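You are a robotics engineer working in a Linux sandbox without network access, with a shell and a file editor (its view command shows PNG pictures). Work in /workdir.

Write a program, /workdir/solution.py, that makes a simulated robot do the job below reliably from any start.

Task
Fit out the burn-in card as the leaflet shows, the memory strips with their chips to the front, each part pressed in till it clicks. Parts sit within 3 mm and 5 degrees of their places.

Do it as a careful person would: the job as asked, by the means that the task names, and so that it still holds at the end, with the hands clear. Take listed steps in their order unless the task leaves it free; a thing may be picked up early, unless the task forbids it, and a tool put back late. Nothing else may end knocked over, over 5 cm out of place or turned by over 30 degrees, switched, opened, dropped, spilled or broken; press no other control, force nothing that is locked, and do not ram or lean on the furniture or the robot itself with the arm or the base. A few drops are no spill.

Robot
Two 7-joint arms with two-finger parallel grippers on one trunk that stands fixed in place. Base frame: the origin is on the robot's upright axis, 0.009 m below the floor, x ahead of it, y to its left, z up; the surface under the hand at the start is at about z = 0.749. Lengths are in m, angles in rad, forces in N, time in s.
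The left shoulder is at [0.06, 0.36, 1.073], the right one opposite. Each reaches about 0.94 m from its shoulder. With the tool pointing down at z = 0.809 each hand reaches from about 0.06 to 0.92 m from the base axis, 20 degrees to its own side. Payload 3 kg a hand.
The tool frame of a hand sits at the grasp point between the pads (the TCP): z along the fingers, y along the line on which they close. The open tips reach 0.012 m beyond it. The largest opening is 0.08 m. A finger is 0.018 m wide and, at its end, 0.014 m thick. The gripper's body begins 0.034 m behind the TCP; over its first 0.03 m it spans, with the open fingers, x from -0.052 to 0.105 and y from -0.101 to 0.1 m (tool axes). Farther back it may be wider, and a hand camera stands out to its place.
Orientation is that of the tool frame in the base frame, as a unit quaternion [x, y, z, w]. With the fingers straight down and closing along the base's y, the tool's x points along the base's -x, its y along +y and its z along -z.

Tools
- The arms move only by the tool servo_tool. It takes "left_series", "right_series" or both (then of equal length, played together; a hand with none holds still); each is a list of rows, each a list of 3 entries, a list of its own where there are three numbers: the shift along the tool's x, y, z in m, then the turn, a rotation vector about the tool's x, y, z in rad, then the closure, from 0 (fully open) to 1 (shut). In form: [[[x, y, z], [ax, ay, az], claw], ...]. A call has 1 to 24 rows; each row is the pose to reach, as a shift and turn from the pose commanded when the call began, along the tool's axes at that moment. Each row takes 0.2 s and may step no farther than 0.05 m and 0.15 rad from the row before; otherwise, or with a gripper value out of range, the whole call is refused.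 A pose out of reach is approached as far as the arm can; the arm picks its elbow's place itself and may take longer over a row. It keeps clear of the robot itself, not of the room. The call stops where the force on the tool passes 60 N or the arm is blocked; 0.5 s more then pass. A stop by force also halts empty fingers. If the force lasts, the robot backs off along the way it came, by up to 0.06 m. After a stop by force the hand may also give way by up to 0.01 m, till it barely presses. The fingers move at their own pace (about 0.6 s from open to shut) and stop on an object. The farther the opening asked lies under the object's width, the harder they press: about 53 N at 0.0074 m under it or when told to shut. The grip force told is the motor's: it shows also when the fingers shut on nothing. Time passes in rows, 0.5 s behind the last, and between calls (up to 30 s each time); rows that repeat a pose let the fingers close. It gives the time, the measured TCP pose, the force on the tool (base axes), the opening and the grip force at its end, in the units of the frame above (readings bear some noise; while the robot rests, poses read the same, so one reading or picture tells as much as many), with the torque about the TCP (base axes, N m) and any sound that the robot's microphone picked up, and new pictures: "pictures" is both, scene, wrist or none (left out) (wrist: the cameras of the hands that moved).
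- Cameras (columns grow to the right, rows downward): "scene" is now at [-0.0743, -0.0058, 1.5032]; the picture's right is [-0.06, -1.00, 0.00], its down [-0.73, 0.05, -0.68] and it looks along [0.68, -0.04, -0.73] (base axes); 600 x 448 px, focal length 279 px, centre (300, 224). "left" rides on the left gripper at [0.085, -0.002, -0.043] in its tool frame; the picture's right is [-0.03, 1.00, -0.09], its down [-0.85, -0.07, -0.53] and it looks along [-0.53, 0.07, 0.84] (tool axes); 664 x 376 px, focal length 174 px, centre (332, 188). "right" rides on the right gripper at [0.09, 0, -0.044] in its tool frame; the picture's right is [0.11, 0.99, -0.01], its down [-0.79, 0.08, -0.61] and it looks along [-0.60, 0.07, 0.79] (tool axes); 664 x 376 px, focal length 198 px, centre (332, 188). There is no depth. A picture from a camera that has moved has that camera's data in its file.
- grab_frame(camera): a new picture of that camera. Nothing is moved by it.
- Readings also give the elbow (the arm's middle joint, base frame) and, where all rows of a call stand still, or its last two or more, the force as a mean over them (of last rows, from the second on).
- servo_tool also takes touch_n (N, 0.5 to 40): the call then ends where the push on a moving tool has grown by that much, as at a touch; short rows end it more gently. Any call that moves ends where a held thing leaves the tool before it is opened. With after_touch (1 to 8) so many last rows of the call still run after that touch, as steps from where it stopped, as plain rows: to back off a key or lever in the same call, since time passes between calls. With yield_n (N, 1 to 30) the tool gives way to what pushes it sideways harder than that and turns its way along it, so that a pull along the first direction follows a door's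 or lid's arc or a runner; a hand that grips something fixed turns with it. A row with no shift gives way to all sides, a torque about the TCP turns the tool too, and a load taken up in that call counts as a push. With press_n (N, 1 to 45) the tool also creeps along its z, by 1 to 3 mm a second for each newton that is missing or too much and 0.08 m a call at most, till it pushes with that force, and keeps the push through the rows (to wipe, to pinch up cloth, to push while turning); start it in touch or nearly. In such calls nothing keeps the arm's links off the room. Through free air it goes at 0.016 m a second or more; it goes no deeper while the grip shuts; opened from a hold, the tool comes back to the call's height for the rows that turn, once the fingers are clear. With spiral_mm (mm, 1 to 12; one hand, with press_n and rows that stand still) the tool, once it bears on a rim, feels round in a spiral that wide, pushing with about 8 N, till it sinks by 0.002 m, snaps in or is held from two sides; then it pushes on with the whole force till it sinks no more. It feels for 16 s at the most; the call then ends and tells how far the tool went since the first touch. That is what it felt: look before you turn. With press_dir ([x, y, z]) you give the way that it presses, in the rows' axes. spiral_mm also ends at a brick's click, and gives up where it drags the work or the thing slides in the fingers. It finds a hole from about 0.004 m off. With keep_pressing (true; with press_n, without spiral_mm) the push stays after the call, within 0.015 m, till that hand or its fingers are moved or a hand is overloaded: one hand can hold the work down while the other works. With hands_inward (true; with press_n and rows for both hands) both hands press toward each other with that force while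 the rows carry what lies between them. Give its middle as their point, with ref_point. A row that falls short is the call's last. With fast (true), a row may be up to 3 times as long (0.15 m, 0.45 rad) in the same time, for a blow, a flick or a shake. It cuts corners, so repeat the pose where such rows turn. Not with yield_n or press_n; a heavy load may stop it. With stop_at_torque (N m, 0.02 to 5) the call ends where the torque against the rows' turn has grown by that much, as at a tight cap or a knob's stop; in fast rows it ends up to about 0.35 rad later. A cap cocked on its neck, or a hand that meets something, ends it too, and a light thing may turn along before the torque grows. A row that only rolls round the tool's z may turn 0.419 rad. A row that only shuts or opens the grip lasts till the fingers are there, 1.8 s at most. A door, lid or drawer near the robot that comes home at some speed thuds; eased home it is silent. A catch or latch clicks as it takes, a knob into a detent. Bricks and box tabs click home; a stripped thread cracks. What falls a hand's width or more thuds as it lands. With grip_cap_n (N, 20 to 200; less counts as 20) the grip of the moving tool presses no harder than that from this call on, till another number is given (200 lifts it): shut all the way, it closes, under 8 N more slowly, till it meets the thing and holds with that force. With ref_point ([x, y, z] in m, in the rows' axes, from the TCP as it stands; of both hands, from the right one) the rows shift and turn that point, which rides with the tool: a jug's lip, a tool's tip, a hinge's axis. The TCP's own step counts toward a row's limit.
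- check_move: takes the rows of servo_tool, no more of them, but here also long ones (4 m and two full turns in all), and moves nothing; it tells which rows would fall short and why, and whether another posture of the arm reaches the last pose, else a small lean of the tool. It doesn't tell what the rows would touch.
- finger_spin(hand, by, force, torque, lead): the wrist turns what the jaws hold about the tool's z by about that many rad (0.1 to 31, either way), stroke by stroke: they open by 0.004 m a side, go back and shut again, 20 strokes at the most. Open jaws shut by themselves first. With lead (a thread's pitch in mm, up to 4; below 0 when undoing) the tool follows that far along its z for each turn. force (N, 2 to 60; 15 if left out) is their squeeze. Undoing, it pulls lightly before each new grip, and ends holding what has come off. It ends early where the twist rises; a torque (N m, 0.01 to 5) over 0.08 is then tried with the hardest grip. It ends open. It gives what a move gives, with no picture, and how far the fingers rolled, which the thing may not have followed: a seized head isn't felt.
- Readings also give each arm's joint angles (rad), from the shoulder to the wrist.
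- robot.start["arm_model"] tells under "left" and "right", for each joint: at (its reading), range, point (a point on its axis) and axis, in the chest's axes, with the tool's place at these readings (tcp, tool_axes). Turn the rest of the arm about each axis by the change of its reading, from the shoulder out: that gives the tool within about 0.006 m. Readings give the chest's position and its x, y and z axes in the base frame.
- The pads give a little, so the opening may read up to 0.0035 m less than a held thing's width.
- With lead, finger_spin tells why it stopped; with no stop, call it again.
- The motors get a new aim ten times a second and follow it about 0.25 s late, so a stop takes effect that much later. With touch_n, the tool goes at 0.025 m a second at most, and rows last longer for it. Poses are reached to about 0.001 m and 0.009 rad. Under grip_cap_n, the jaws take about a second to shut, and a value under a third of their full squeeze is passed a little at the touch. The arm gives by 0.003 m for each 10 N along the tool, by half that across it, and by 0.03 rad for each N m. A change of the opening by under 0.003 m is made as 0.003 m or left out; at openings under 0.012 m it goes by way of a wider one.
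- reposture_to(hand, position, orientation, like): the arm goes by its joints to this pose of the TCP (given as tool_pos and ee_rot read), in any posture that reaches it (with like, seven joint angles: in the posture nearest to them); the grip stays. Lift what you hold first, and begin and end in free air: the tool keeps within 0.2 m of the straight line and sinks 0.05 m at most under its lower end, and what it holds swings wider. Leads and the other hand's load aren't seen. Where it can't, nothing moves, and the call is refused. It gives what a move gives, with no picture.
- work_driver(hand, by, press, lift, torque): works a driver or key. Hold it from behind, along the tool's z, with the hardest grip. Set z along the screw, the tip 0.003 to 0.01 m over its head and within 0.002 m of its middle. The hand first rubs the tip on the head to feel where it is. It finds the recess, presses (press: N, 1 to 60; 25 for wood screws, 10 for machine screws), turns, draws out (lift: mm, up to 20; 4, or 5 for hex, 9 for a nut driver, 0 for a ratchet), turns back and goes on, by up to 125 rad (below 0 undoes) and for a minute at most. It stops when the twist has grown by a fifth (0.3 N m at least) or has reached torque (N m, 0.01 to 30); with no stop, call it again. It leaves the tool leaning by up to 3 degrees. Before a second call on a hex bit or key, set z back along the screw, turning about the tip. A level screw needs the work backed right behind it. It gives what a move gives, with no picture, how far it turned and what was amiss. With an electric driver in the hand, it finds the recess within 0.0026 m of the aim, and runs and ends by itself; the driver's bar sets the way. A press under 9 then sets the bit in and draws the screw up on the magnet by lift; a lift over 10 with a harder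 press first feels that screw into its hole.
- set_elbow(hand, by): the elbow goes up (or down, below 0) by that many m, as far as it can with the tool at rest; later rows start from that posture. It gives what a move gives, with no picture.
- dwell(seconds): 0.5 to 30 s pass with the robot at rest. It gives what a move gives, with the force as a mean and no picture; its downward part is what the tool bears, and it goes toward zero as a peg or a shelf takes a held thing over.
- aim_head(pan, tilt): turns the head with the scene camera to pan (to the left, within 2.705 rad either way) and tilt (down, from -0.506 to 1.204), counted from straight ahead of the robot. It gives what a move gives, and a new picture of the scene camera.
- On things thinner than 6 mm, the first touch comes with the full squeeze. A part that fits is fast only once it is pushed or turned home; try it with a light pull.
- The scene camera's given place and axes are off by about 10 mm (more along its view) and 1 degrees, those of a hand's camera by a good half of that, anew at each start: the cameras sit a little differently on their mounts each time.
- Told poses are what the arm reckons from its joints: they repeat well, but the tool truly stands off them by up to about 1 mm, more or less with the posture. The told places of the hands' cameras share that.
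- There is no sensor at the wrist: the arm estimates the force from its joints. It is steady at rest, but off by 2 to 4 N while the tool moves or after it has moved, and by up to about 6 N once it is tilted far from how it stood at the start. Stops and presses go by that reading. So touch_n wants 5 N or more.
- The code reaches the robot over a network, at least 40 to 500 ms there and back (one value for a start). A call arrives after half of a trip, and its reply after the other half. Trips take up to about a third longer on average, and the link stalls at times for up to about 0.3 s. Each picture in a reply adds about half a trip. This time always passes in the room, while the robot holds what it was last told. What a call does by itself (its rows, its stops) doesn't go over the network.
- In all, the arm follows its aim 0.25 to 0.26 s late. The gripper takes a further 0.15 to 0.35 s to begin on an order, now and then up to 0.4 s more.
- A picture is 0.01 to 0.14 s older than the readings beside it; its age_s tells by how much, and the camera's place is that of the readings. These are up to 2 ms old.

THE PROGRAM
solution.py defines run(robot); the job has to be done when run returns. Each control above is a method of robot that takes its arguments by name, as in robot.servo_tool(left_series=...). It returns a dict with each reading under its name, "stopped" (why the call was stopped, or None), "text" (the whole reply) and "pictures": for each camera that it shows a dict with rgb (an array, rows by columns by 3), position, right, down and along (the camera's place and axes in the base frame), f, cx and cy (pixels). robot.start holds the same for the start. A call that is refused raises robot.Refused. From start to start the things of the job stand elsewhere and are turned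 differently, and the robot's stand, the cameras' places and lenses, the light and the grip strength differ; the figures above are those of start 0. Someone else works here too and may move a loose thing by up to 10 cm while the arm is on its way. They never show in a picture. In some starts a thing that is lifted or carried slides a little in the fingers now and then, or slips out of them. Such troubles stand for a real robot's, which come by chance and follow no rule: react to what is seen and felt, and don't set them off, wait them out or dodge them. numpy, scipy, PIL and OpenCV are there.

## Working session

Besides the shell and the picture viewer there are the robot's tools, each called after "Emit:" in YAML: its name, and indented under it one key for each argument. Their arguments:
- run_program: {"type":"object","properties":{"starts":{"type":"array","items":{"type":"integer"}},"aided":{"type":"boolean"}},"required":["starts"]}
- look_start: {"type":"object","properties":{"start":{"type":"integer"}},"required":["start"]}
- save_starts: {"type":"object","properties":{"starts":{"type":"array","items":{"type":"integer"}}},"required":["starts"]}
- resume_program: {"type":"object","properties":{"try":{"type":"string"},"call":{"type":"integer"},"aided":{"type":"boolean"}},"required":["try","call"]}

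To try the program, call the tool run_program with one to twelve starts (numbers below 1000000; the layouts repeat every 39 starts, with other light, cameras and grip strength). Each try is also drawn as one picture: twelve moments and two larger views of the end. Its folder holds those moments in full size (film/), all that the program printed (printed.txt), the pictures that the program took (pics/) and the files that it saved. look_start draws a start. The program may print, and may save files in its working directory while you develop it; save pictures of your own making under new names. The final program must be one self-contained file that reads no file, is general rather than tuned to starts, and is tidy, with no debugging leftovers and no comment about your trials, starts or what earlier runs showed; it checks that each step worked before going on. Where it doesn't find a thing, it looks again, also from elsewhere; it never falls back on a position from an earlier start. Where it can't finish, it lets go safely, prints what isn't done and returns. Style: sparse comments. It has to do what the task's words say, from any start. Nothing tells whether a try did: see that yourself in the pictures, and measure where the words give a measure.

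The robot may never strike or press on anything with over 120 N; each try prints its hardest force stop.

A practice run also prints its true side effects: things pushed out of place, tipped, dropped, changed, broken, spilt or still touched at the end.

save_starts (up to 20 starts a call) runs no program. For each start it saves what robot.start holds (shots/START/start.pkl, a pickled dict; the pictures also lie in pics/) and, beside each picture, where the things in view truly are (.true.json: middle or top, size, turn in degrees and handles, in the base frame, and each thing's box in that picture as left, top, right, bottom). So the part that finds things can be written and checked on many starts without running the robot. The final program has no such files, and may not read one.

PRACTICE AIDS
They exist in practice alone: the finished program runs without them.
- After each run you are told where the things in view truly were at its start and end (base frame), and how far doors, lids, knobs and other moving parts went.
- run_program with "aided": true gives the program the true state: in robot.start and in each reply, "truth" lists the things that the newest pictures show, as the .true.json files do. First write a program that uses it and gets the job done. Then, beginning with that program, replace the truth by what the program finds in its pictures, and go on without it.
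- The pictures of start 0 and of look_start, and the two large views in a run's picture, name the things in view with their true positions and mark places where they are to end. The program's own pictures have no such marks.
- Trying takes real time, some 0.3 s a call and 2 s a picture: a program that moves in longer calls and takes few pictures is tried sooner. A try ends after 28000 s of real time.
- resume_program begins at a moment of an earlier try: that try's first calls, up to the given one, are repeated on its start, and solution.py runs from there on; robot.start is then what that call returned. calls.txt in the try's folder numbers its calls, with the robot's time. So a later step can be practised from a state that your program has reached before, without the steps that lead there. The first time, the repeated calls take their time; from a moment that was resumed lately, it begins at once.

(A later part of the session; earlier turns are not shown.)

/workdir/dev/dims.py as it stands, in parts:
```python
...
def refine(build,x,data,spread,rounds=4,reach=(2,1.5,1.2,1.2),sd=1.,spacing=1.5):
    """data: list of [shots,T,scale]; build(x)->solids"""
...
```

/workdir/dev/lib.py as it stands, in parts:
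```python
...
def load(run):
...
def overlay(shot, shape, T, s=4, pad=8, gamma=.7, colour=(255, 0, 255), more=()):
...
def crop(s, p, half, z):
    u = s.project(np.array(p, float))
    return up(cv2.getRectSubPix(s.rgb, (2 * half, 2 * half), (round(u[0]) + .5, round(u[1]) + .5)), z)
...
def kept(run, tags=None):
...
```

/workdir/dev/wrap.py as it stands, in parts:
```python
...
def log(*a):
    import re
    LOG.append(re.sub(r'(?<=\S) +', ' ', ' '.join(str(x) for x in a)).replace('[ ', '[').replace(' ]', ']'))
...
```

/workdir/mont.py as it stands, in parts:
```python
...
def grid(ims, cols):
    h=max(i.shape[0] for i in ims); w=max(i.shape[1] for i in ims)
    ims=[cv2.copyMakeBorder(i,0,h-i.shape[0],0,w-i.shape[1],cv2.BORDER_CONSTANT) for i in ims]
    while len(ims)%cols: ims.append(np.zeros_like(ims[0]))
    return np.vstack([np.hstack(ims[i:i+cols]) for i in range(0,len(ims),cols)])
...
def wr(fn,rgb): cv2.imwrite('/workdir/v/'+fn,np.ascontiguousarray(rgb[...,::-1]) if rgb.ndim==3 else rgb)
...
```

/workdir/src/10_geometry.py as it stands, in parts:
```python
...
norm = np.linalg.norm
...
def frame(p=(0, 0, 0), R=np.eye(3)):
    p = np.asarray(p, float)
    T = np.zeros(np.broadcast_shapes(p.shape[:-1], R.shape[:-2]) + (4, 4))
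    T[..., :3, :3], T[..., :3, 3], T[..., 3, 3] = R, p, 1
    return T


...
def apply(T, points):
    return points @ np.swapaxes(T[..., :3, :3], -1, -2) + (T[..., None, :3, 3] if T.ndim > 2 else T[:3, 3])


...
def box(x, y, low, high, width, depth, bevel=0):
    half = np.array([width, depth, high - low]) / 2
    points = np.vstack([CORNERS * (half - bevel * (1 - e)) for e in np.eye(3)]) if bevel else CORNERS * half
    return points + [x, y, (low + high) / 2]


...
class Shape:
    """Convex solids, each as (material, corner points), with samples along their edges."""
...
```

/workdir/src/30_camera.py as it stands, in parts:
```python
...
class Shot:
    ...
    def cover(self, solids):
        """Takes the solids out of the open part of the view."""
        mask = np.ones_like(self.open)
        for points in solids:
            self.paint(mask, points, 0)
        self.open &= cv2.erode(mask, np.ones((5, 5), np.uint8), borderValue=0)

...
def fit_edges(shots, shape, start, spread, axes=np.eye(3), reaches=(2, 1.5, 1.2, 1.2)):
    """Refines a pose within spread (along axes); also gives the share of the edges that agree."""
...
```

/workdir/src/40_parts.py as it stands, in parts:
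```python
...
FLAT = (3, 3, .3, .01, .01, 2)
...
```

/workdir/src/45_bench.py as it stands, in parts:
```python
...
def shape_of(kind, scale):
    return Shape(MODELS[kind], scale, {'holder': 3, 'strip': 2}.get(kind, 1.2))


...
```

```bash
cd /workdir && grep -v "push\|track\|^holder\|reposture\|   ->\|  change\|  down\|  taker" runs/025_start16/log.txt | cut -c1-170 | head -120
```

```text
None None t 0.0
card like 0.67
cal right 10 [636.6 46.85 763.6] 0.9632 0.55 [0.92 -1.92 -3.21 -0.1 0.03 0.39]
cal left 10 [636.5 47.11 763.79] 0.9633 0.62 [-0.98 -1.02 3.86 0.16 -0.55 0.14]
None None t 108.0
leads [([416.0, -40.0], 0.64), ([538.0, -178.0], 0.43), ([811.0, -239.0], 0.53), ([497.0, 32.0], 0.21), ([619.0, -350.0], 0.24), ([850.0, 208.0], 0.27)]
leads [([499.0, 33.0], 0.67), ([668.0, -236.0], 0.6), ([418.0, -49.0], 0.46), ([600.0, 352.0], 0.36), ([786.0, -47.0], 0.34), ([859.0, -173.0], 0.55)]
leads [([537.0, -181.0], 0.64), ([417.0, -37.0], 0.27), ([813.0, -236.0], 0.69), ([607.0, -353.0], 0.32), ([605.0, 355.0], 0.22), ([846.0, 209.0], 0.28)]
leads [([701.0, 105.0], 0.39), ([706.0, 29.0], 0.38), ([641.0, -175.0], 0.26), ([483.0, -45.0], 0.5), ([603.0, -180.0], 0.37), ([645.0, 35.0], 0.42), ([416.0, -41.0], 0.2
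leads [([798.0, -45.0], 0.72), ([871.0, -175.0], 0.68), ([533.0, -176.0], 0.45), ([868.0, -98.0], 0.2), ([596.0, -327.0], 0.18), ([811.0, -242.0], 0.38)]
  locate [797.36 -44.94 753.] 0.7 off [-0.1 0.5 1.] yaw 1 tilt 90/90
  barred? 678
strip (-22, 70, 8.1) t 234.9
  strip [-0.7 1.1 -1.5 -0. -0. 0.6] 0.54 off [0.9 -1. -0.3] yaw -1 tilt 2/0
  strip [0.3 0.2 -1.5 -0. -0. 0.2] 0.51 off [0.1 -0.1 -0.4] yaw -0 tilt 2/0
  strip [-0.8 -1. -1.5 0. 0. 0.] 0.54 off [1. 0.3 -0.3] yaw -0 tilt 1/0
  strip [-0.8 0.1 -1.5 -0. 0. -0.3] 0.55 off [0.8 -0. -0.3] yaw -0 tilt 2/0
  pick left 3.7 w 2 tilt 0 grip [10. 0. 10.] off [0.8 -0. -0.3] yaw -0 tilt 2/0
  confirm [-0.32 -0.15 -0.02 -0.01] 0.54
  closed 2.3 1.5 68.0 [0.6 -1. 0.1]
  seat cost [1.51]
  heard snap
  touch (0, 0) [0.2 0.8 0.1 -0. -0.1 0.1] [0.4 -0.3 2.6] off [-0. -0.7 0.5] yaw -0 tilt 1/0
  pressed True [0.1 0.8 0.1 -0. -0.1 0.1]
  fitted off [0.1 0.2 -0.4] yaw 0 tilt 1/0
strip (-22, 45, 8.1) t 310.6
  strip [0.2 -0. -1.5 -0. -0. -0.] 0.57 off [0.1 0.2 -0.4] yaw 0 tilt 2/0
  strip [0.1 0.4 0.5 -0. -0. 0.] 0.56 off [-0. 0.7 -0.3] yaw 0 tilt 3/0
  pick left 1.3 w 2 tilt 0 grip [0. 0. 10.] off [-0. 0.7 -0.3] yaw 0 tilt 3/0
  confirm [0.36 0.17 0.02 0.32] 0.43
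  closed 2.3 1.8 67.5 [0.8 -1.3 0.2]
  seat cost [0.6]
  heard snap
  touch (0, 0) [-0.3 -0.1 0.2 0. 0. -0.1] [-1.1 -2.2 2.4] off [0.1 -0.2 0.3] yaw 0 tilt 0/0
  pressed True [-0.3 -0.1 0.1 0. 0. -0.1]
  fitted off [-0.2 -0.3 -0.5] yaw -0 tilt 0/0
strip (-22, 20, 8.1) t 374.0
  strip [0.2 -0.9 -1.4 -0. -0. -0.6] 0.52 off [1. 0.1 -0.4] yaw 0 tilt 0/0
  pick left 4.3 w 2 tilt 0 grip [0. 0. 16.] off [1. 0.1 -0.4] yaw 0 tilt 0/0
  confirm [-0.15 0.75 -0.01 -0.06] 0.56
  closed 2.3 1.3 68.0 [0.8 -2. 0.2]
  seat cost [0.8]
  heard snap
  touch (0, 0) [-0.5 0.6 0.7 0. 0.3 -0.1] [-3.4 1.8 1.2] off [1.1 0. -0.3] yaw 0 tilt 1/0
  pressed True [-0.5 0.6 0.7 0. 0.3 -0.1]
  fitted off [0.4 0.7 0.4] yaw 0 tilt 0/0
strip (-22, -5, 8.1) t 438.2
  locate [644.29 69.47 755.32] 0.36 off [13.6 -2.5 24.6] yaw 0 tilt 0/24
  locate [260.28 95.92 758.51] 0.14 off [397.8 -28.9 21.4] yaw 170 tilt 0/33
  locate [674.14 216.5 757.92] 0.2 off [0.9 87.4 -3.8] yaw 0 tilt 102/51
TROUBLE it wasn't found where a hand can take it
strip (-22, -5, 8.1) t 496.8
  locate [675.02 303.59 753.7] 0.84 off [-0. 0.4 0.4] yaw -0 tilt 102/103
  pick left 26.4 rough w 30 tilt 45 grip [1.46 -15.26 -3.55] off [-0. 0.4 0.4] yaw -0 tilt 102/103
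! left [708. 303. 801.] None ['left hand out of reach, approached as far as the arm can: row 12 (row 12: the arm is stretched; short by 0.004 m and 0.07 rad)']
! left [708. 303. 801.] None ['left hand out of reach, approached as far as the arm can: row 2 (row 2: the arm is stretched; short by 0.014 m and 0.07 rad)']
! left [708. 303. 801.] None ['left hand out of reach, approached as far as the arm can: row 9 (row 9: the arm is stretched; short by 0.014 m and 0.017 rad)']
! left [708. 303. 801.] None ['left hand out of reach, approached as far as the arm can: row 2 (row 2: the arm is stretched; short by 0.016 m and 0.017 rad)']
TROUBLE the arm was held up
strip (-22, -5, 8.1) t 617.2
  locate [674.93 303.56 753.61] 0.8 off [0.1 0.5 0.5] yaw -0 tilt 102/101
  no way 0 []
  locate [627.96 71.06 757.84] 0.29 off [30.1 -4.1 22.1] yaw -179 tilt 0/10
TROUBLE it wasn't found where a hand can take it
strip (-22, -5, 8.1) t 659.4
  locate [674.81 303.56 753.54] 0.75 off [0.2 0.5 0.6] yaw -0 tilt 102/102
  no way 0 []
  locate [620.86 30.28 756.1] 0.33 off [37.2 36.7 23.9] yaw -0 tilt 0/155
TROUBLE it wasn't found where a hand can take it
strip (-22, -5, 8.1) t 784.3
  locate [674.91 303.56 753.53] 0.77 off [0.1 0.5 0.6] yaw -0 tilt 102/103
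  no way 0 []
  locate [628.7 81.22 778.5] 0.19 off [29.2 -14.2 1.4] yaw -173 tilt 0/142
TROUBLE it wasn't found where a hand can take it
strip (-22, -5, 8.1) t 917.2
  locate [674.93 303.41 753.73] 0.77 off [0.1 0.6 0.4] yaw -0 tilt 102/99
  no way 0 []
  locate [637.58 56.69 758.53] 0.24 off [20.5 10.3 21.4] yaw 5 tilt 0/154
TROUBLE it wasn't found where a hand can take it
link (77, -64, 9.5) t 1037.7
```

View /workdir/runs/025_start16/film.png

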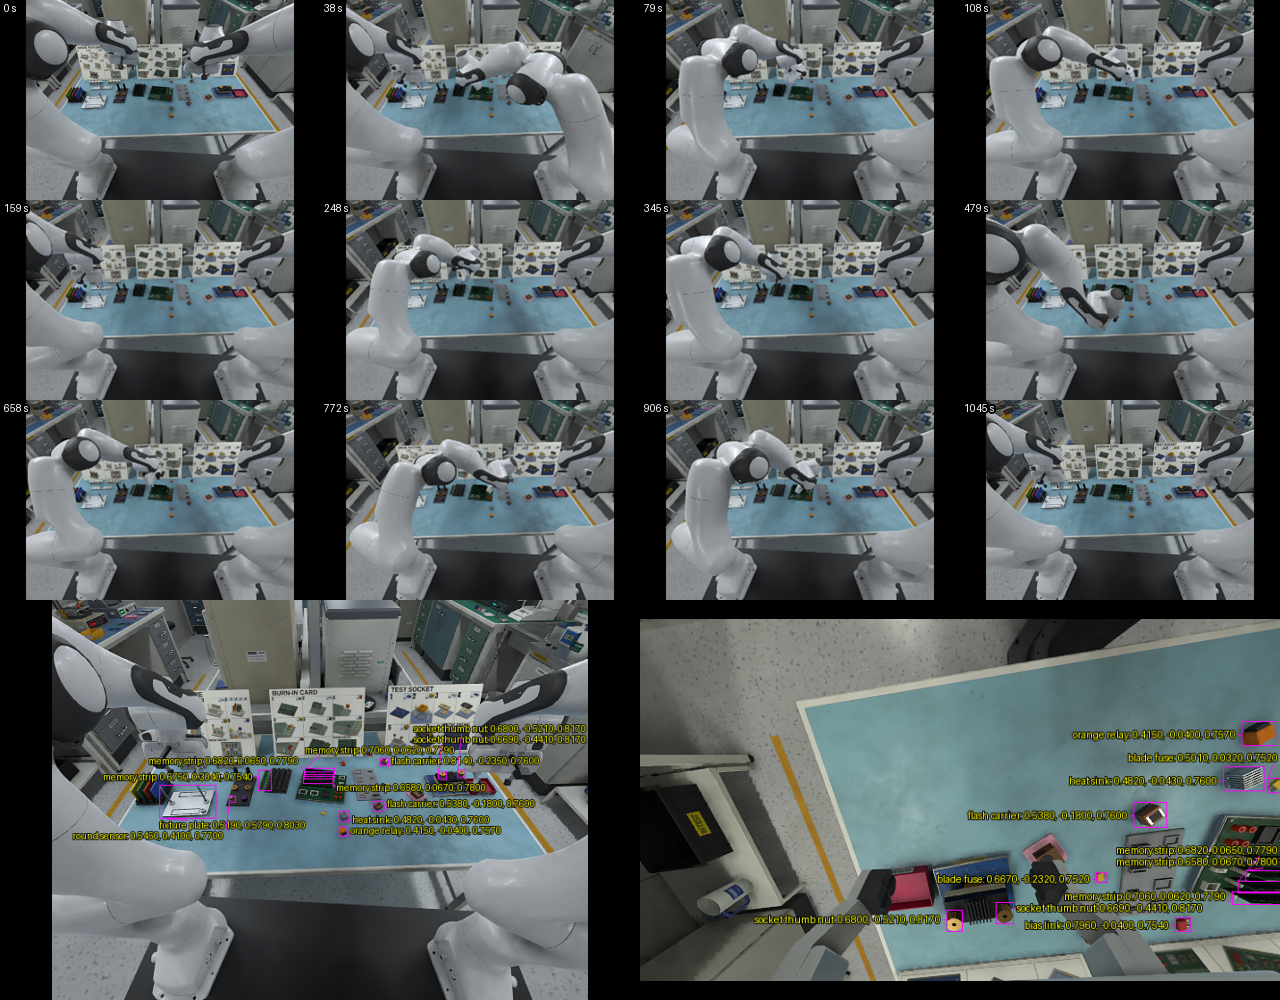

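```bash
cd /workdir/dev && cat > t.py <<'E'
from lib import *
sc,K=kept(16,['strips'])
ims=[]
for S,strips in K[:2]:
    for s in S[:3]: ims.append(crop(s,[672,250,765],110,2))
sc,K=kept(16,['lift'])
for s in K[0][0]: ims.append(crop(s,[672,250,765],110,2))
wr('t.png',grid(ims,3))
E
python3 t.py; ls /workdir/*.png /workdir/dev/*.png 2>/dev/null | head -3; cat ../mont.py
```

```text
import cv2, numpy as np, pickle, sys, glob
def last_run(k=-1): return sorted(glob.glob('/workdir/runs/*'))[k]
def grid(ims, cols):
    h=max(i.shape[0] for i in ims); w=max(i.shape[1] for i in ims)
    ims=[cv2.copyMakeBorder(i,0,h-i.shape[0],0,w-i.shape[1],cv2.BORDER_CONSTANT) for i in ims]
    while len(ims)%cols: ims.append(np.zeros_like(ims[0]))
    return np.vstack([np.hstack(ims[i:i+cols]) for i in range(0,len(ims),cols)])
def up(im,s): return cv2.resize(np.ascontiguousarray(im),None,fx=s,fy=s,interpolation=cv2.INTER_CUBIC)
def wr(fn,rgb): cv2.imwrite('/workdir/v/'+fn,np.ascontiguousarray(rgb[...,::-1]) if rgb.ndim==3 else rgb)
def pics(run): return [r['pictures'][c] for n,c,r in pickle.load(open(run+'/log.pkl','rb'))]
```

View /workdir/v/t.png

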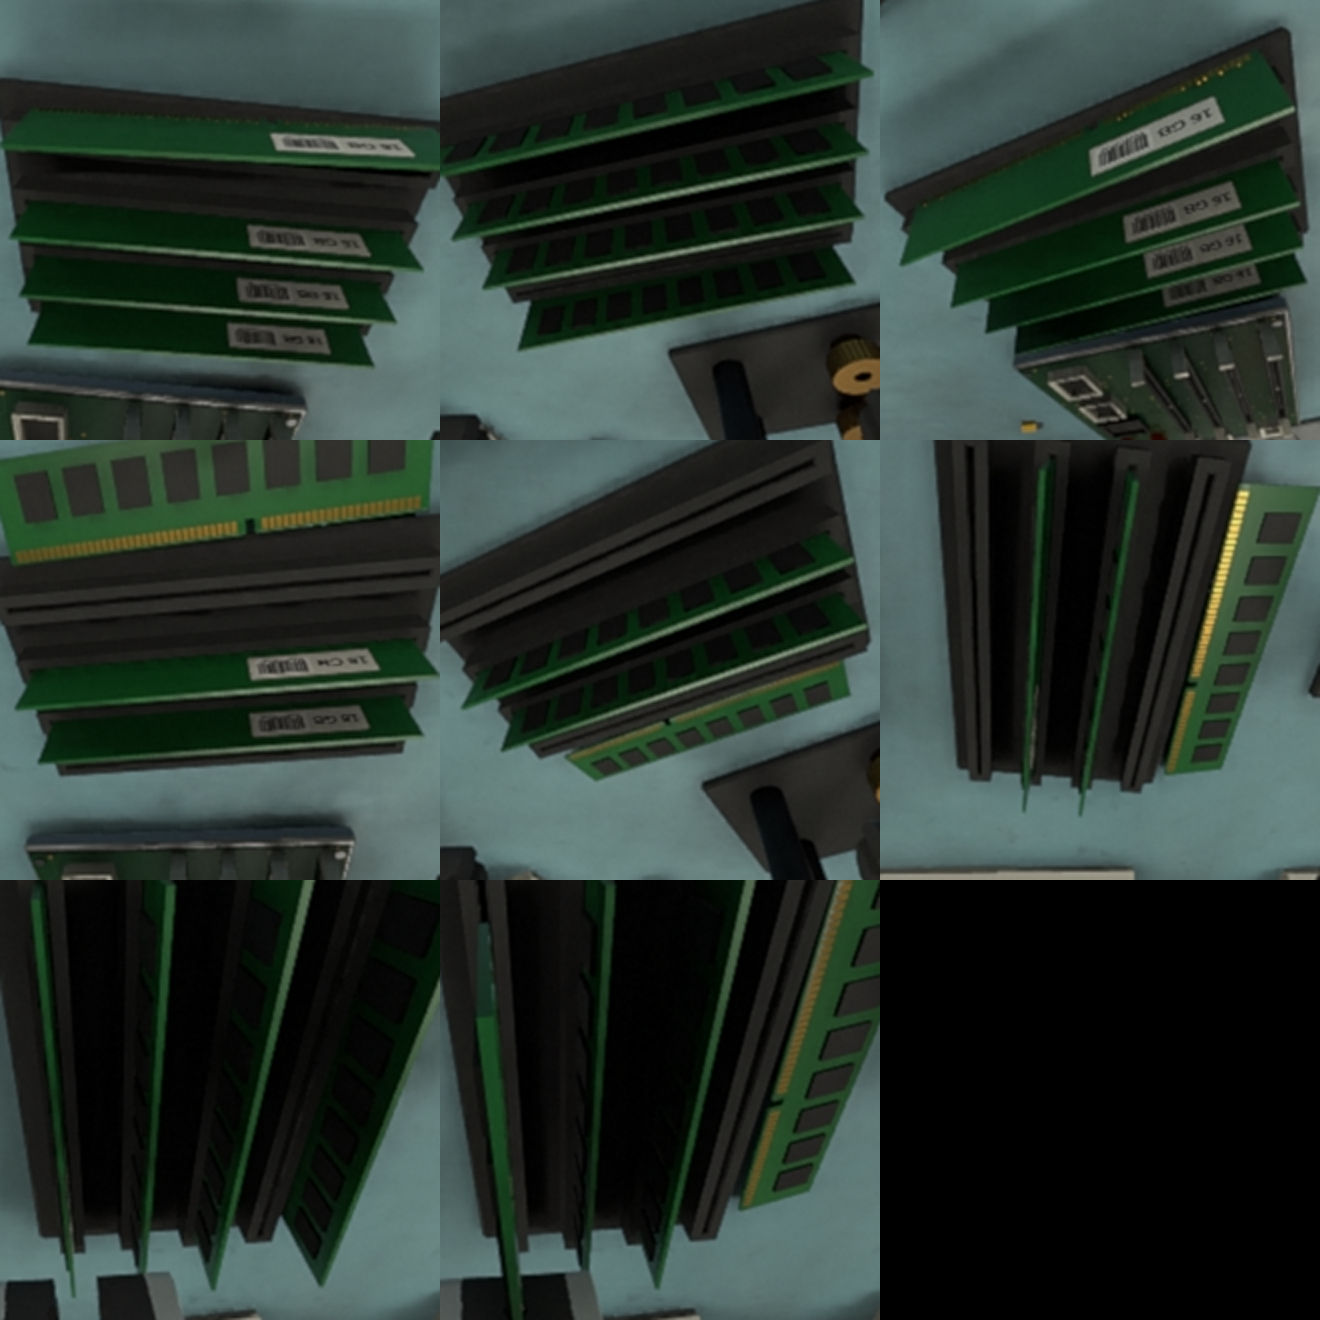

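```bash
cd /workdir && for s in 17; do grep -v "push\|track\|^holder\|reposture\|   ->\|  change\|  taker\|^leads\|^cal\|^card\|  strip \|  pressed\|  fitted" runs/025_start$s/log.txt | cut -c1-190 | head -130; done
```

```text
None None t 0.0
None None t 111.6
  locate [779.29 -155.26 757.03] 0.43 off [-252.3 275.5 -9.9] yaw 57 tilt 90/87
  locate [764.37 -151.03 750.38] 0.28 off [-163.5 -135.5 -12.1] yaw -66 tilt 87/145
  locate [780.85 -151.46 754.66] 0.74 off [-0.3 -0.5 -0.1] yaw 0 tilt 47/47
  barred? 1732
  locate [846.64 33.8 772.51] 0.35 off [-71.8 -186.8 -20.5] yaw -52 tilt 47/90
strip (-22, 70, 8.1) t 312.2
  pick left 1.4 w 2 tilt 10 grip [1.39 0. 7.88] off [-0.2 0.1 -0.2] yaw -0 tilt 2/0
  confirm [-0.33 -0.18 -0. 0.14] 0.65
  down False 0.0 [-0.7 -1.5 2.5]
  closed 2.4 2.2 24.0 [-1.6 -1.2 3.9]
  seat cost [0.97]
  lost at [674. 114. 823.]
TROUBLE it slipped out of the fingers
strip (-22, 70, 8.1) t 397.9
  pick left 11.8 w 2 tilt 0 grip [32. 0. 19.] off [1.7 0.2 -0.3] yaw -1 tilt 2/0
  confirm [0.35 0.01 0.02 -0.98] 0.6
  down False 0.0 [-0.7 0.2 0.3]
  closed 2.4 1.8 24.0 [-0.8 0.5 0.8]
  seat cost [5.26]
  touch (0, 0) [-0. 0.4 5. 0. 0. 0.1] [0.3 0.4 -0.1] off [0.2 -0.7 -0.3] yaw 0 tilt 1/0
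  heard snap
strip (-22, 45, 8.1) t 561.8
  pick left 11.4 w 2 tilt 10 grip [-6.55 0. 20.45] off [1.5 -1.3 -0.3] yaw -1 tilt 2/0
  confirm [0.51 -0.21 0.01 0.09] 0.31
  down False 0.0 [-1.4 -0.7 0.2]
  closed 2.4 1.6 24.2 [-1.6 -1.9 0.6]
  seat cost [1.6]
  touch (0, 0) [0.3 0.5 6.1 -0.1 -0.1 0.3] [0.4 0.3 -0.6] off [0.6 -1.5 -0.4] yaw -1 tilt 3/0
  heard snap
strip (-22, 20, 8.1) t 637.6
  pick left 2.8 w 2 tilt 10 grip [2.52 0. 14.28] off [0.3 -0.4 -0.2] yaw 0 tilt 4/0
  confirm [0.14 -0.19 -0.03 -0.25] 0.31
  down False 0.0 [-1.3 -1. -0.1]
  closed 2.4 2.0 24.2 [-1.2 -1.2 -0.2]
  seat cost [0.94]
  lost at [677. 70. 838.]
TROUBLE it slipped out of the fingers
strip (-22, 20, 8.1) t 692.5
  locate [656.78 83.55 756.97] 0.27 off [1.1 21.4 11.] yaw 10 tilt 15/17
  pick left 5.8 w 2 tilt 0 grip [0. 0. 8.] off [3.9 -43.8 -0.8] yaw -1 tilt 2/0
  confirm [0.81 0.18 -0.01 0.31] 0.4
  down True -3.0 [-2.5 -1.4 0.9]
  closed 2.4 2.4 23.9 [-4.9 -1.4 1.]
  heard pop
  seat cost [0.63]
  touch (0, 0) [1.2 0.4 8.3 -0.2 -0.2 0.1] [0.2 -1.6 -4.3] off [4.8 -43.6 5.2] yaw -0 tilt 8/0
! left [677. 36. 756.] stopped in row 4 (left hand): the force on the tool passed its limit at 103 N (the readings are from after the stop); the commanded pose is now the measured one []
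  held left [-26.2 1.2 -10.1 -17.2 0.3 178.6] 0.5 off [-3.9 -4.9 18.2] yaw 179 tilt 80/81
  seat cost [inf]
  offers [None, None, None, None, None, None] 0
TROUBLE it can't be fitted as it is held
strip (-22, 20, 8.1) t 907.5
  locate [400.81 -3.11 739.81] 0.87 off [0.2 -0.9 0.1] yaw 0 tilt 90/90
  pick right 7.4 w 29 tilt 0 grip [-45. 11.2 0.] off [0.2 -0.9 0.1] yaw 0 tilt 90/90
  confirm [-0.02 0.34 0.19 0.02] 0.51
  down True 0.3 [1.2 -2.6 1.5]
  closed 29.5 29.2 18.5 [1.3 -2.4 0.8]
  seat cost [inf]
  meeting [0. 0. 55.] [None, 1.5, None, None, None, None] [3.42 0. 9.4] [-0.34 0. -0.94]
  lost at [528. -30. 802.]
TROUBLE it slipped out of the fingers
strip (-22, 20, 8.1) t 992.1
  locate [486.67 -6.83 739.36] 0.86 off [-0.7 -0.2 0.5] yaw 0 tilt 90/90
  pick right 6.9 w 29 tilt 0 grip [-45. 11.2 0.] off [-0.7 -0.2 0.5] yaw 0 tilt 90/90
  confirm [0.04 0.15 0.06 -0.26] 0.68
  down True 0.7 [0.8 -0.8 1.6]
  closed 29.5 29.2 17.9 [1.3 -0.7 0.3]
  seat cost [inf]
  meeting [0. 0. 55.] [None, 1.5, None, None, None, None] [3.42 0. 9.4] [-0.34 0. -0.94]
  offer right [0.1 1.4 -0.4 -1.4 0.1 -0.9] 0.74 off [-1.4 -1.5 -1.4] yaw 0 tilt 43/41
  closed 2.4 2.2 23.9 [-0.9 0.6 1.6]
  seat cost [1.26]
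  touch (0, 0) [-0.1 -0.5 15.7 0.4 -0.2 0.4] [2.8 2.2 -5.7] off [-0.2 0.6 -1.5] yaw 0 tilt 8/0
  held left [-0.2 0.1 -0.1 -0.9 7.3 -0.2] 0.84 off [-0.1 -0.7 -0.5] yaw 1 tilt 82/83
  seat cost [0.86]
  touch (0, 0) [-0.3 -0.6 11.8 0.6 0. 0.3] [0.8 2.7 -7.2] off [0.1 1.1 -0.6] yaw -1 tilt 11/1
! left [678. 36. 766.] stopped in row 6 (left hand): the force on the tool passed its limit at 92 N (the readings are from after the stop); the commanded pose is now the measured one []
  held left [2.1 -0.1 -5.1 0.6 10.7 -0.] 0.8 off [-0. -0.9 -0.9] yaw 1 tilt 72/72
  seat cost [1.15]
  lost at [519. -3. 853.]
TROUBLE it slipped out of the fingers
strip (-22, 20, 8.1) t 1294.4
  locate [522.23 20.17 768.2] 0.08 off [-118.2 -87.3 -28.3] yaw 83 tilt 90/143
  locate [592.87 155.98 740.16] 0.68 off [-13.9 3. -0.1] yaw -0 tilt 90/90
  pick right 24.8 w 29 tilt 0 grip [-45. -11.2 0.] off [-13.9 3. -0.1] yaw -0 tilt 90/90
  confirm [1.38 -0.68 0.12 -0.57] 0.63
  down True 15.8 [-0.2 -0.6 1.4]
TROUBLE something is in the way of the fingers
strip (-22, 20, 8.1) t 1461.5
  locate [607.2 152.28 740.17] 0.62 off [-28.2 6.7 -0.1] yaw -0 tilt 90/90
  pick right 25.6 w 29 tilt 10 grip [12.23 -11.76 0.] off [-28.2 6.7 -0.1] yaw -0 tilt 90/90
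  confirm [0.18 0.17 0.13 -0.62] 0.62
  down True 16.4 [0. -0.4 3.2]
TROUBLE something is in the way of the fingers
strip (-22, -5, 8.1) t 1510.1
  pick left 6.6 w 2 tilt 0 grip [-32. 0. 14.5] off [4.6 -44.5 -1.3] yaw -2 tilt 0/0
  confirm [0.81 0.01 -0. -0.41] 0.34
  down True -3.0 [-2.9 -0.2 -0.1]
  closed 2.4 6.8 23.8 [-2.3 -0.2 0.1]
TROUBLE the fingers missed it
strip (-22, -5, 8.1) t 1568.3
  locate [592.72 155.98 740.34] 0.67 off [-13.7 3. -0.2] yaw -0 tilt 90/90
  pick right 24.1 w 29 tilt 0 grip [-45. -11.2 0.] off [-13.7 3. -0.2] yaw -0 tilt 90/90
  confirm [0.81 -0.35 -0.03 -0.61] 0.62
  down True 15.5 [0.9 -0.8 2.]
TROUBLE something is in the way of the fingers
strip (-22, -5, 8.1) t 1610.3
  pick left 8.2 w 2 tilt 0 grip [-45. 0. 8.] off [2.6 -43.5 -0.1] yaw 1 tilt 0/0
  confirm [-0.33 -0.1 0. 0.92] 0.38
  down False 0.0 [-1.6 -1.1 0.8]
  closed 2.4 0.0 19.1 [-2. -1.2 0.6]
TROUBLE the fingers missed it
strip (-22, -5, 8.1) t 1666.2
  locate [592.79 155.97 740.42] 0.65 off [-13.8 3. -0.3] yaw -0 tilt 90/90
  pick right 27.2 w 29 tilt 0 grip [-32. -11.2 0.] off [-13.8 3. -0.3] yaw -0 tilt 90/90
  confirm [0.78 -0.25 0.06 -0.62] 0.63
  down True 15.4 [0.3 -1.7 0.9]
TROUBLE something is in the way of the fingers
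strip (-22, -5, 8.1) t 1708.5
  locate [592.71 155.83 740.12] 0.66 off [-13.7 3.2 -0.] yaw -0 tilt 90/90
  no way 0 []
  locate [403.95 -66.77 739.8] 0.88 off [0.1 -0.2 0.3] yaw 0 tilt 90/90
  pick left 7.8 w 29 tilt 0 grip [45. -11.2 0.] off [0.1 -0.2 0.3] yaw 0 tilt 90/90
  confirm [0.26 0.14 0.65 0.23] 0.75
  down True 0.6 [-2.9 -1.2 0.5]
  closed 29.5 29.2 17.4 [-2.7 -0.6 0.4]
! left [384. -107. 774.] stopped in row 2 (left hand): the held thing left the tool; the commanded pose is now the measured one []
TROUBLE the arm was held up
```

```bash
cd /workdir && grep -B9 -A2 "passed its limit" runs/025_start17/log.txt | cut -c1-150; grep -A22 -m1 "lost at" runs/025_start17/log.txt | cut -c1-150; cd dev; cat > t.py <<'E'
from lib import *
sc,K=kept(17,['look'])
ims=[]
for k in K:
    if k[1]=='strip': print(k[2].round())
K=[k for k in K if k[1]=='strip']
for i in (1,4,9):
    S=K[i][0]
    for s in S[::2]: ims.append(crop(s,K[i][2],110,2))
wr('t.png',grid(ims,3))
E
python3 t.py
```

```text
  change 0.0
  seat cost [0.63]
  track [0.28 -0.03 0.16 -0.19] [0.52 0.52 0.51]
  track [-0. -0.01 0.13 -0.06] [0.46 0.46 0.46]
  touch (0, 0) [1.2 0.4 8.3 -0.2 -0.2 0.1] [0.2 -1.6 -4.3] off [4.8 -43.6 5.2] yaw -0 tilt 8/0
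   push [2.4 -0.1 7.7] [-1. 0. 9.] 7.8
   push [3.3 -0.7 13.1] [-2. 0. 17.] 7.6
   push [4.5 -1.2 18.5] [-5. 2. 28.] 7.5
   push [5.3 -1.8 22.5] [-5. 2. 33.] 7.3
! left [677. 36. 756.] stopped in row 4 (left hand): the force on the tool passed its limit at 103 N (the readings are from after the stop); the comma
   push [0. 0. 0.] [-0. -2. -5.] -0.2
  pressed False [-0.6 1.6 -0.2 -1.2 -1.2 0.6]
--
  touch (0, 0) [-0.1 -0.5 15.7 0.4 -0.2 0.4] [2.8 2.2 -5.7] off [-0.2 0.6 -1.5] yaw 0 tilt 8/0
  held left [-0.2 0.1 -0.1 -0.9 7.3 -0.2] 0.84 off [-0.1 -0.7 -0.5] yaw 1 tilt 82/83
  seat cost [0.86]
  track [-0.04 0.42 -0.08 0.04] [0.54 0.54 0.55]
  track [0.03 0.03 0.1 -0.04] [0.52 0.52 0.51]
  touch (0, 0) [-0.3 -0.6 11.8 0.6 0. 0.3] [0.8 2.7 -7.2] off [0.1 1.1 -0.6] yaw -1 tilt 11/1
   push [1.2 -1.8 9.5] [-4. 4. 11.] 11.7
   push [2.5 -2.7 14.2] [-5. 4. 18.] 11.7
   push [3.9 -3.7 19.4] [-3. 4. 25.] 11.6
! left [678. 36. 766.] stopped in row 6 (left hand): the force on the tool passed its limit at 92 N (the readings are from after the stop); the comman
   push [0. 0. 0.] [-5. 2. -3.] 6.6
  pressed False [-2.7 -0.8 6.6 -0.7 -0.8 0.8]
  lost at [674. 114. 823.]
TROUBLE it slipped out of the fingers
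strip (-22, 70, 8.1) t 397.9
holder [663.58 -179.69 740.03] 0.48 28
  strip [-0.6 -1.3 -0.7 0. -0. 1.] 0.41 off [1.7 0.2 -0.3] yaw -1 tilt 2/0
  strip [-1.4 -1.5 3.2 -0. -0. 0.1] 0.43 off [0.5 -1.5 -0.2] yaw -0 tilt 2/0
  pick left 11.8 w 2 tilt 0 grip [32. 0. 19.] off [1.7 0.2 -0.3] yaw -1 tilt 2/0
  confirm [0.35 0.01 0.02 -0.98] 0.6
  down False 0.0 [-0.7 0.2 0.3]
  closed 2.4 1.8 24.0 [-0.8 0.5 0.8]
  change 0.015
  seat cost [5.26]
  track [-0.79 -0.28 -0.17 0.48] [0.63 0.63 0.61]
  track [0.03 -0.03 0.08 -0.01] [0.61 0.6 0.61]
  touch (0, 0) [-0. 0.4 5. 0. 0. 0.1] [0.3 0.4 -0.1] off [0.2 -0.7 -0.3] yaw 0 tilt 1/0
   push [0.8 -0.2 6.] [-1. -0. 9.] 4.9
   push [1.4 -1.4 7.7] [0. -1. 12.] 1.1
   push [3. -1.8 15.3] [-2. 1. 23.] 0.6
  heard snap
   push [4.3 -2. 20.8] [-3. 2. 32.] -0.3
  pressed True [-0.7 0.4 -0.3 -0.7 -0.1 -0.2]
  fitted off [0.1 -0.3 -0.3] yaw -1 tilt 2/0
strip (-22, 45, 8.1) t 561.8
[625. 216. 752.]
[673. 115. 757.]
[673. 115. 757.]
[630. 211. 752.]
[676.  72. 766.]
[620. 145. 752.]
[424. -10. 745.]
[486. -11. 745.]
[519.  -6. 745.]
[621. 145. 752.]
[621. 145. 752.]
[621. 145. 752.]
[621. 145. 752.]
[621. 145. 752.]
[621. 145. 752.]
[621. 145. 752.]
[406. -70. 752.]
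```

View /workdir/v/t.png

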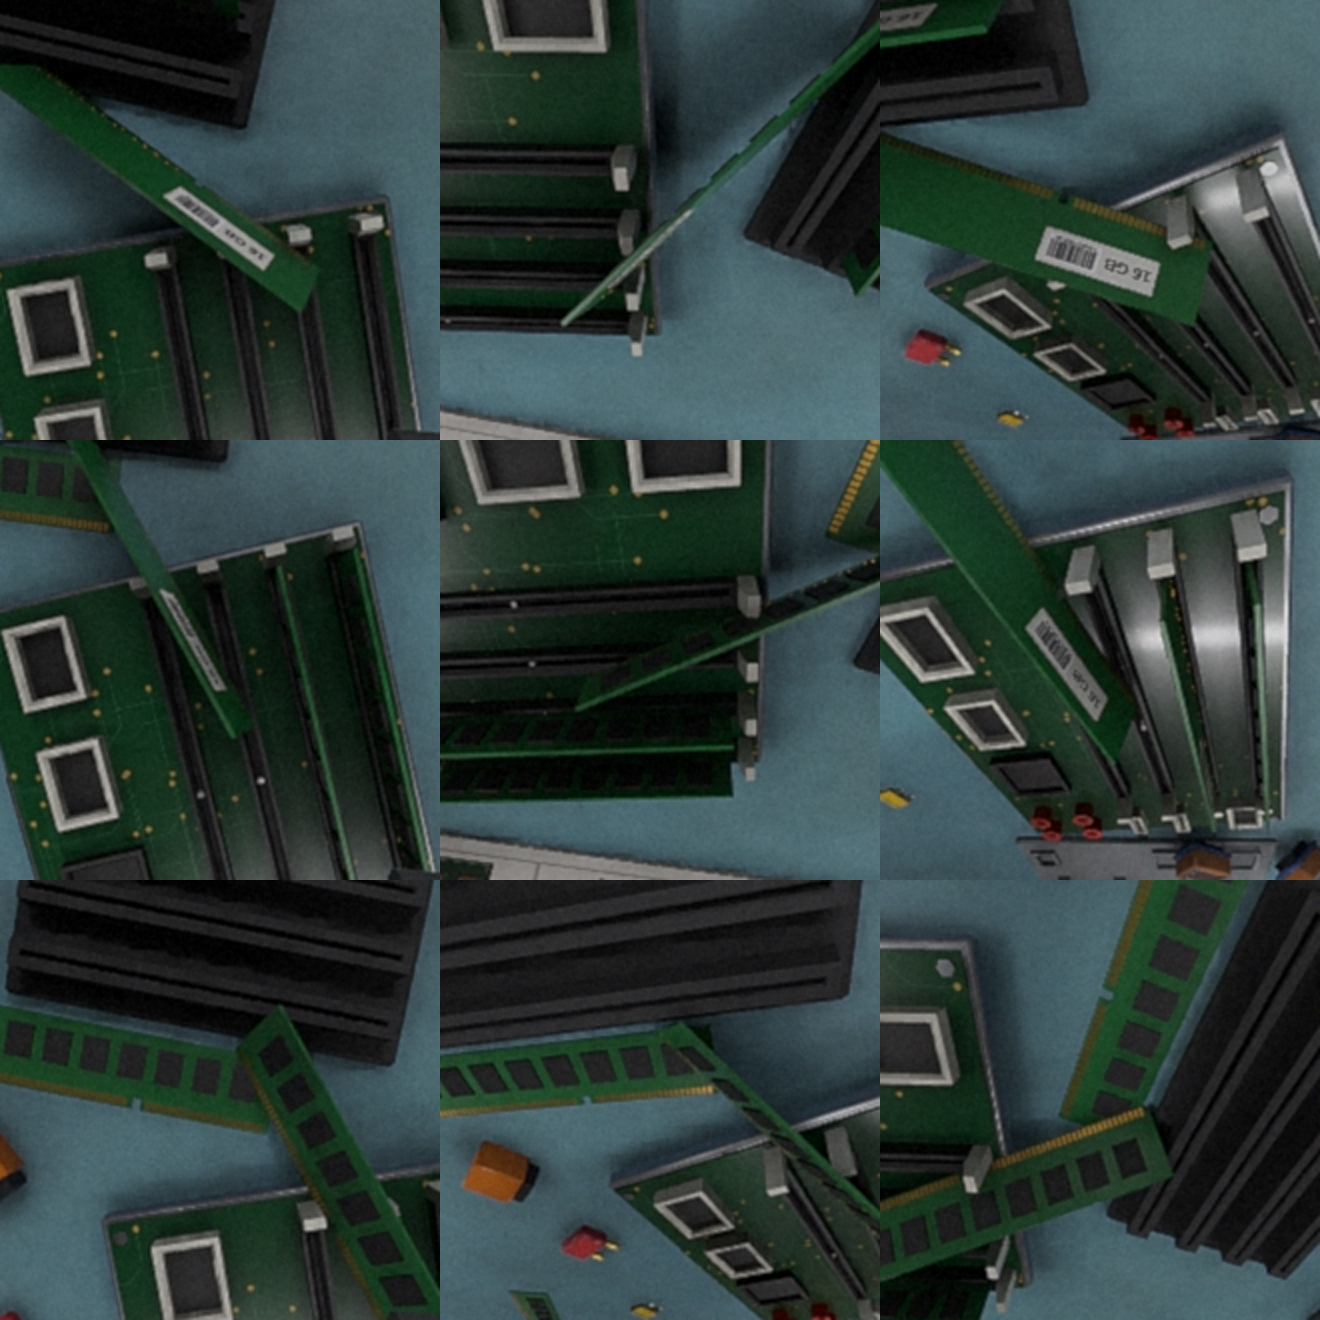

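```bash
cd /workdir && cat dev/dims.py; python3 -c "
import cv2;print(cv2.__version__, hasattr(cv2,'createLineSegmentDetector'))"; python3 - <<'E'
import glob,re,collections,json
import numpy as np
D=collections.defaultdict(list)
for f in sorted(glob.glob('/workdir/runs/02[0-5]*/log.txt')):
    kind=None;P=[]
    for l in open(f):
        if l[0]!=' ' and l.split()[0] in('strip','relay','fuse','flash','sink','link'): kind=l.split()[0]
        m=re.match(r'\s+push \[.*?\] \[(.*?)\] (\S+)',l)
        if m: P.append((float(m[1].split()[2]),float(m[2])))
        if l.startswith('  pressed') or l.startswith('  fitted'):
            if P and 'True' in l: D[kind].append(P)
            P=[]
for k,v in D.items():
    print(k,len(v))
    for n in range(6):
        h=[p[n][1] for p in v if len(p)>n+1]; F=[p[n][0] for p in v if len(p)>n+1]
        if h: print('  after step',n,'n',len(h),'F',np.median(F),'heights',np.sort(h)[::-1][:8], np.median(h))
for f in sorted(glob.glob('/workdir/shots/*/pics/*scene.true.json'))[:20]:
    d=json.load(open(f)); d=d if isinstance(d,list) else d['things']
    print(f.split('/')[3],[t['size'] for t in d if t['name'] in('memory strip holder','burn-in card')],end='; ')
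E
```

```text
from lib import *
def refine(build,x,data,spread,rounds=4,reach=(2,1.5,1.2,1.2),sd=1.,spacing=1.5):
    """data: list of [shots,T,scale]; build(x)->solids"""
    x=np.array(x,float); x0=x.copy()
    for it in range(rounds):
        sol=build(x); sh=Shape(sol,spacing=spacing)
        C=sh.corners; dC=np.array([np.vstack([p for _,p in build(x+e*.01)])-C for e in np.eye(len(x))])/.01
        own=np.concatenate([[i]*len(p) for i,(_,p) in enumerate(sol)]); D={}
        for p,al in zip(sh.edge,sh.along):
            t=(C-p)@al; on=norm(C-p-t[:,None]*al,axis=1)<1e-6
            for o in set(own[on]):
                a=np.flatnonzero(on&(own==o)&(t<0)); b=np.flatnonzero(on&(own==o)&(t>0))
                if len(a) and len(b): a,b=a[0],b[0]; w=-t[a]/(t[b]-t[a]); D[p.tobytes()]=dC[:,a]*(1-w)+dC[:,b]*w
        A=np.eye(len(x))/sd**2; g=(x-x0)/sd**2; shares=[]
        for e in data:
            S,T,sc=e; K=np.diag([sc]*3+[1])
            M=[match_edges(s,sh,T@K,reach[min(it,3)]) for s in S]
            v,_=solve(lambda v:misses(S,M,nudged(T,v),sc),np.zeros(6),0,spread,.4); T=e[1]=nudged(T,v)
            r=misses(S,M,T,sc); shares.append(agreement(r,M))
            dP=[np.array([D[p.tobytes()] for p in m[0]]).reshape(-1,len(x),3) for m in M]
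            J=np.array([(misses(S,[(m[0]+q[:,k]*.01,)+m[1:] for m,q in zip(M,dP)],T,sc)-r)/.01 for k in range(len(x))]).T
            P=np.array([(misses(S,M,nudged(T,u*.01),sc)-r)/.01 for u in np.eye(6)]).T
            w=1/(1+(r/.4)**2)[:,None]
            Q=(J*w).T@P@inv((P*w).T@P+np.diag(np.power(spread,-2.)))
            A+=(J*w).T@J-Q@(P*w).T@J; g+=(J*w).T@r-Q@(P*w).T@r
        x=x-1.3*np.linalg.solve(A,g); print(round(np.mean(shares),3),x)
    return x
4.12.0 True
strip 63
  after step 0 n 46 F 9.0 heights [9.5 7.2 7.1 7.  6.7 6.6 6.5 6.3] 5.1
  after step 1 n 28 F 15.0 heights [7.4 6.5 5.6 5.5 5.5 5.4 5.3 5.2] 4.0
  after step 2 n 12 F 23.0 heights [6.9 6.3 4.4 4.3 3.8 3.6 3.4 3.4] 3.5
  after step 3 n 1 F 33.0 heights [3.3] 3.3
relay 16
  after step 0 n 14 F 10.0 heights [3.9 3.8 3.4 2.8 2.4 2.1 1.5 1.5] 1.5
  after step 1 n 11 F 17.0 heights [3.8 2.8 2.  2.  1.7 1.4 1.2 0.9] 1.4
  after step 2 n 7 F 25.0 heights [3.8 2.7 1.6 1.3 1.3 1.1 0.6] 1.3
  after step 3 n 4 F 33.5 heights [3.7 2.6 1.5 1.2] 2.05
fuse 33
  after step 0 n 31 F 10.0 heights [4.3 4.  3.8 3.5 3.2 3.2 3.  2.9] 2.2
  after step 1 n 20 F 17.5 heights [4.2 4.  3.6 3.4 2.9 2.8 2.7 2.3] 2.1
  after step 2 n 13 F 25.0 heights [3.4 3.4 2.9 2.7 2.6 2.1 2.  2. ] 2.0
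  after step 3 n 9 F 34.0 heights [3.3 3.2 2.9 2.7 2.5 2.  1.9 1.9] 2.5
  after step 4 n 1 F 40.0 heights [2.5] 2.5
flash 32
  after step 0 n 22 F 10.0 heights [4.2 3.9 3.9 3.7 3.5 3.4 2.1 2. ] 1.5
  after step 1 n 16 F 18.5 heights [4.2 3.5 3.3 2.  1.7 1.7 1.4 1.4] 1.2999999999999998
  after step 2 n 10 F 26.0 heights [1.9 1.6 1.6 1.2 1.1 1.  0.9 0.7] 1.05
  after step 3 n 5 F 34.0 heights [ 1.7  1.4  0.6  0.5 -0.6] 0.6
  after step 4 n 1 F 39.0 heights [1.] 1.0
sink 13
  after step 0 n 13 F 11.0 heights [1.3 1.3 0.5 0.4 0.2 0.2 0.1 0.1] 0.1
  after step 1 n 8 F 18.5 heights [ 0.4  0.3  0.1  0.  -0.1 -0.6 -0.8 -1. ] -0.05
  after step 2 n 8 F 26.0 heights [ 0.3  0.2  0.  -0.  -0.2 -0.6 -0.9 -1. ] -0.1
  after step 3 n 4 F 35.0 heights [ 0.1 -0.3 -0.7 -1.2] -0.5
link 28
  after step 0 n 15 F 8.0 heights [6.4 5.9 5.7 5.2 4.4 3.4 3.1 2.6] 2.6
  after step 1 n 6 F 14.0 heights [ 4.8  1.   0.7  0.6  0.3 -0.4] 0.6499999999999999
  after step 2 n 1 F 24.0 heights [0.2] 0.2
0 [[0.099, 0.155, 0.016]]; 1 [[0.099, 0.154, 0.016]]; 10 [[0.209, 0.169, 0.033]]; 11 []; 12 [[0.1, 0.156, 0.016]]; 13 [[0.099, 0.154, 0.016]]; 14 []; 15 []; 16 [[0.096, 0.15, 0.016]]; 17 []; 18 []; 19 []; 2 [[0.094, 0.146, 0.015]]; 3 [[0.094, 0.146, 0.015]]; 4 [[0.099, 0.154, 0.016]]; 5 [[0.099, 0.154, 0.016]]; 6 []; 7 [[0.095, 0.148, 0.016]]; 8 []; 9 [[0.099, 0.155, 0.016]]; 
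```

```bash
cd /workdir/dev && cat > t.py <<'E'
from dims import *
def build(x):
    L,W,h,l,w,H,p=x
    return [('dark',box(0,0,0,h,L,W))]+[('dark',box(0,p*k,h,H,l,w)) for k in (-1.5,-.5,.5,1.5)]
x=[155.8,99.7,4,141,8.3,15.7,23.5]
data=[]
for st in (15,17,18,12,13,14):
    sc,K=kept(st,['strips']); _,L=kept(st,['look']); L=[l for l in L if l[1]=='strip']
    strips=K[0][1]; table=L[0][3]
    print(st,len(strips))
    if len(strips)<4: continue
    T=frame([*np.mean(strips,0)[:2,3],table],strips[0][:3,:3])
    for S,ss in K[1:]:
        if len(ss)<=2 and norm((ss[0]-T)[:2,3])<45:
            for s in S: s.cover([apply(o,shape_of('strip',sc).corners) for o in ss])
            T2,sh=fit_edges(S,Shape(build(x),sc,3),T,FLAT,reaches=(4,3,2,1.5)); print(sh)
            data.append([S,T2,sc])
x=refine(build,x,data,[2,2,.2,.01,.01,2],rounds=6,spacing=3)
ims=[overlay(s,Shape(build(x),sc,3),T,2) for S,T,sc in data[1:4:2] for s in S[:2]]
wr('t.png',grid(ims,2))
E
python3 t.py
```

```text
15 4
0.30544177881802226
0.25092936802973975
17 4
0.2810408921933085
0.2729566094853683
0.25679347826086957
18 4
0.3759099933818663
0.3069207622868606
12 4
0.27095148078134845
0.28558394160583944
13 4
0.5322033898305085
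0.4834583149536833
14 4
0.4859638178415471
0.3759567762269248
0.339 [155.74  99.76   3.88 141.24   8.57  15.72  23.55]
0.38 [155.67  99.77   3.86 141.36   8.85  15.72  23.62]
0.42 [155.57  99.75   3.9  141.47   9.11  15.7   23.7 ]
0.462 [155.42  99.72   4.   141.61   9.37  15.65  23.77]
0.497 [155.27  99.7    4.13 141.82   9.62  15.56  23.85]
0.527 [155.14  99.67   4.28 142.03   9.85  15.47  23.91]
```

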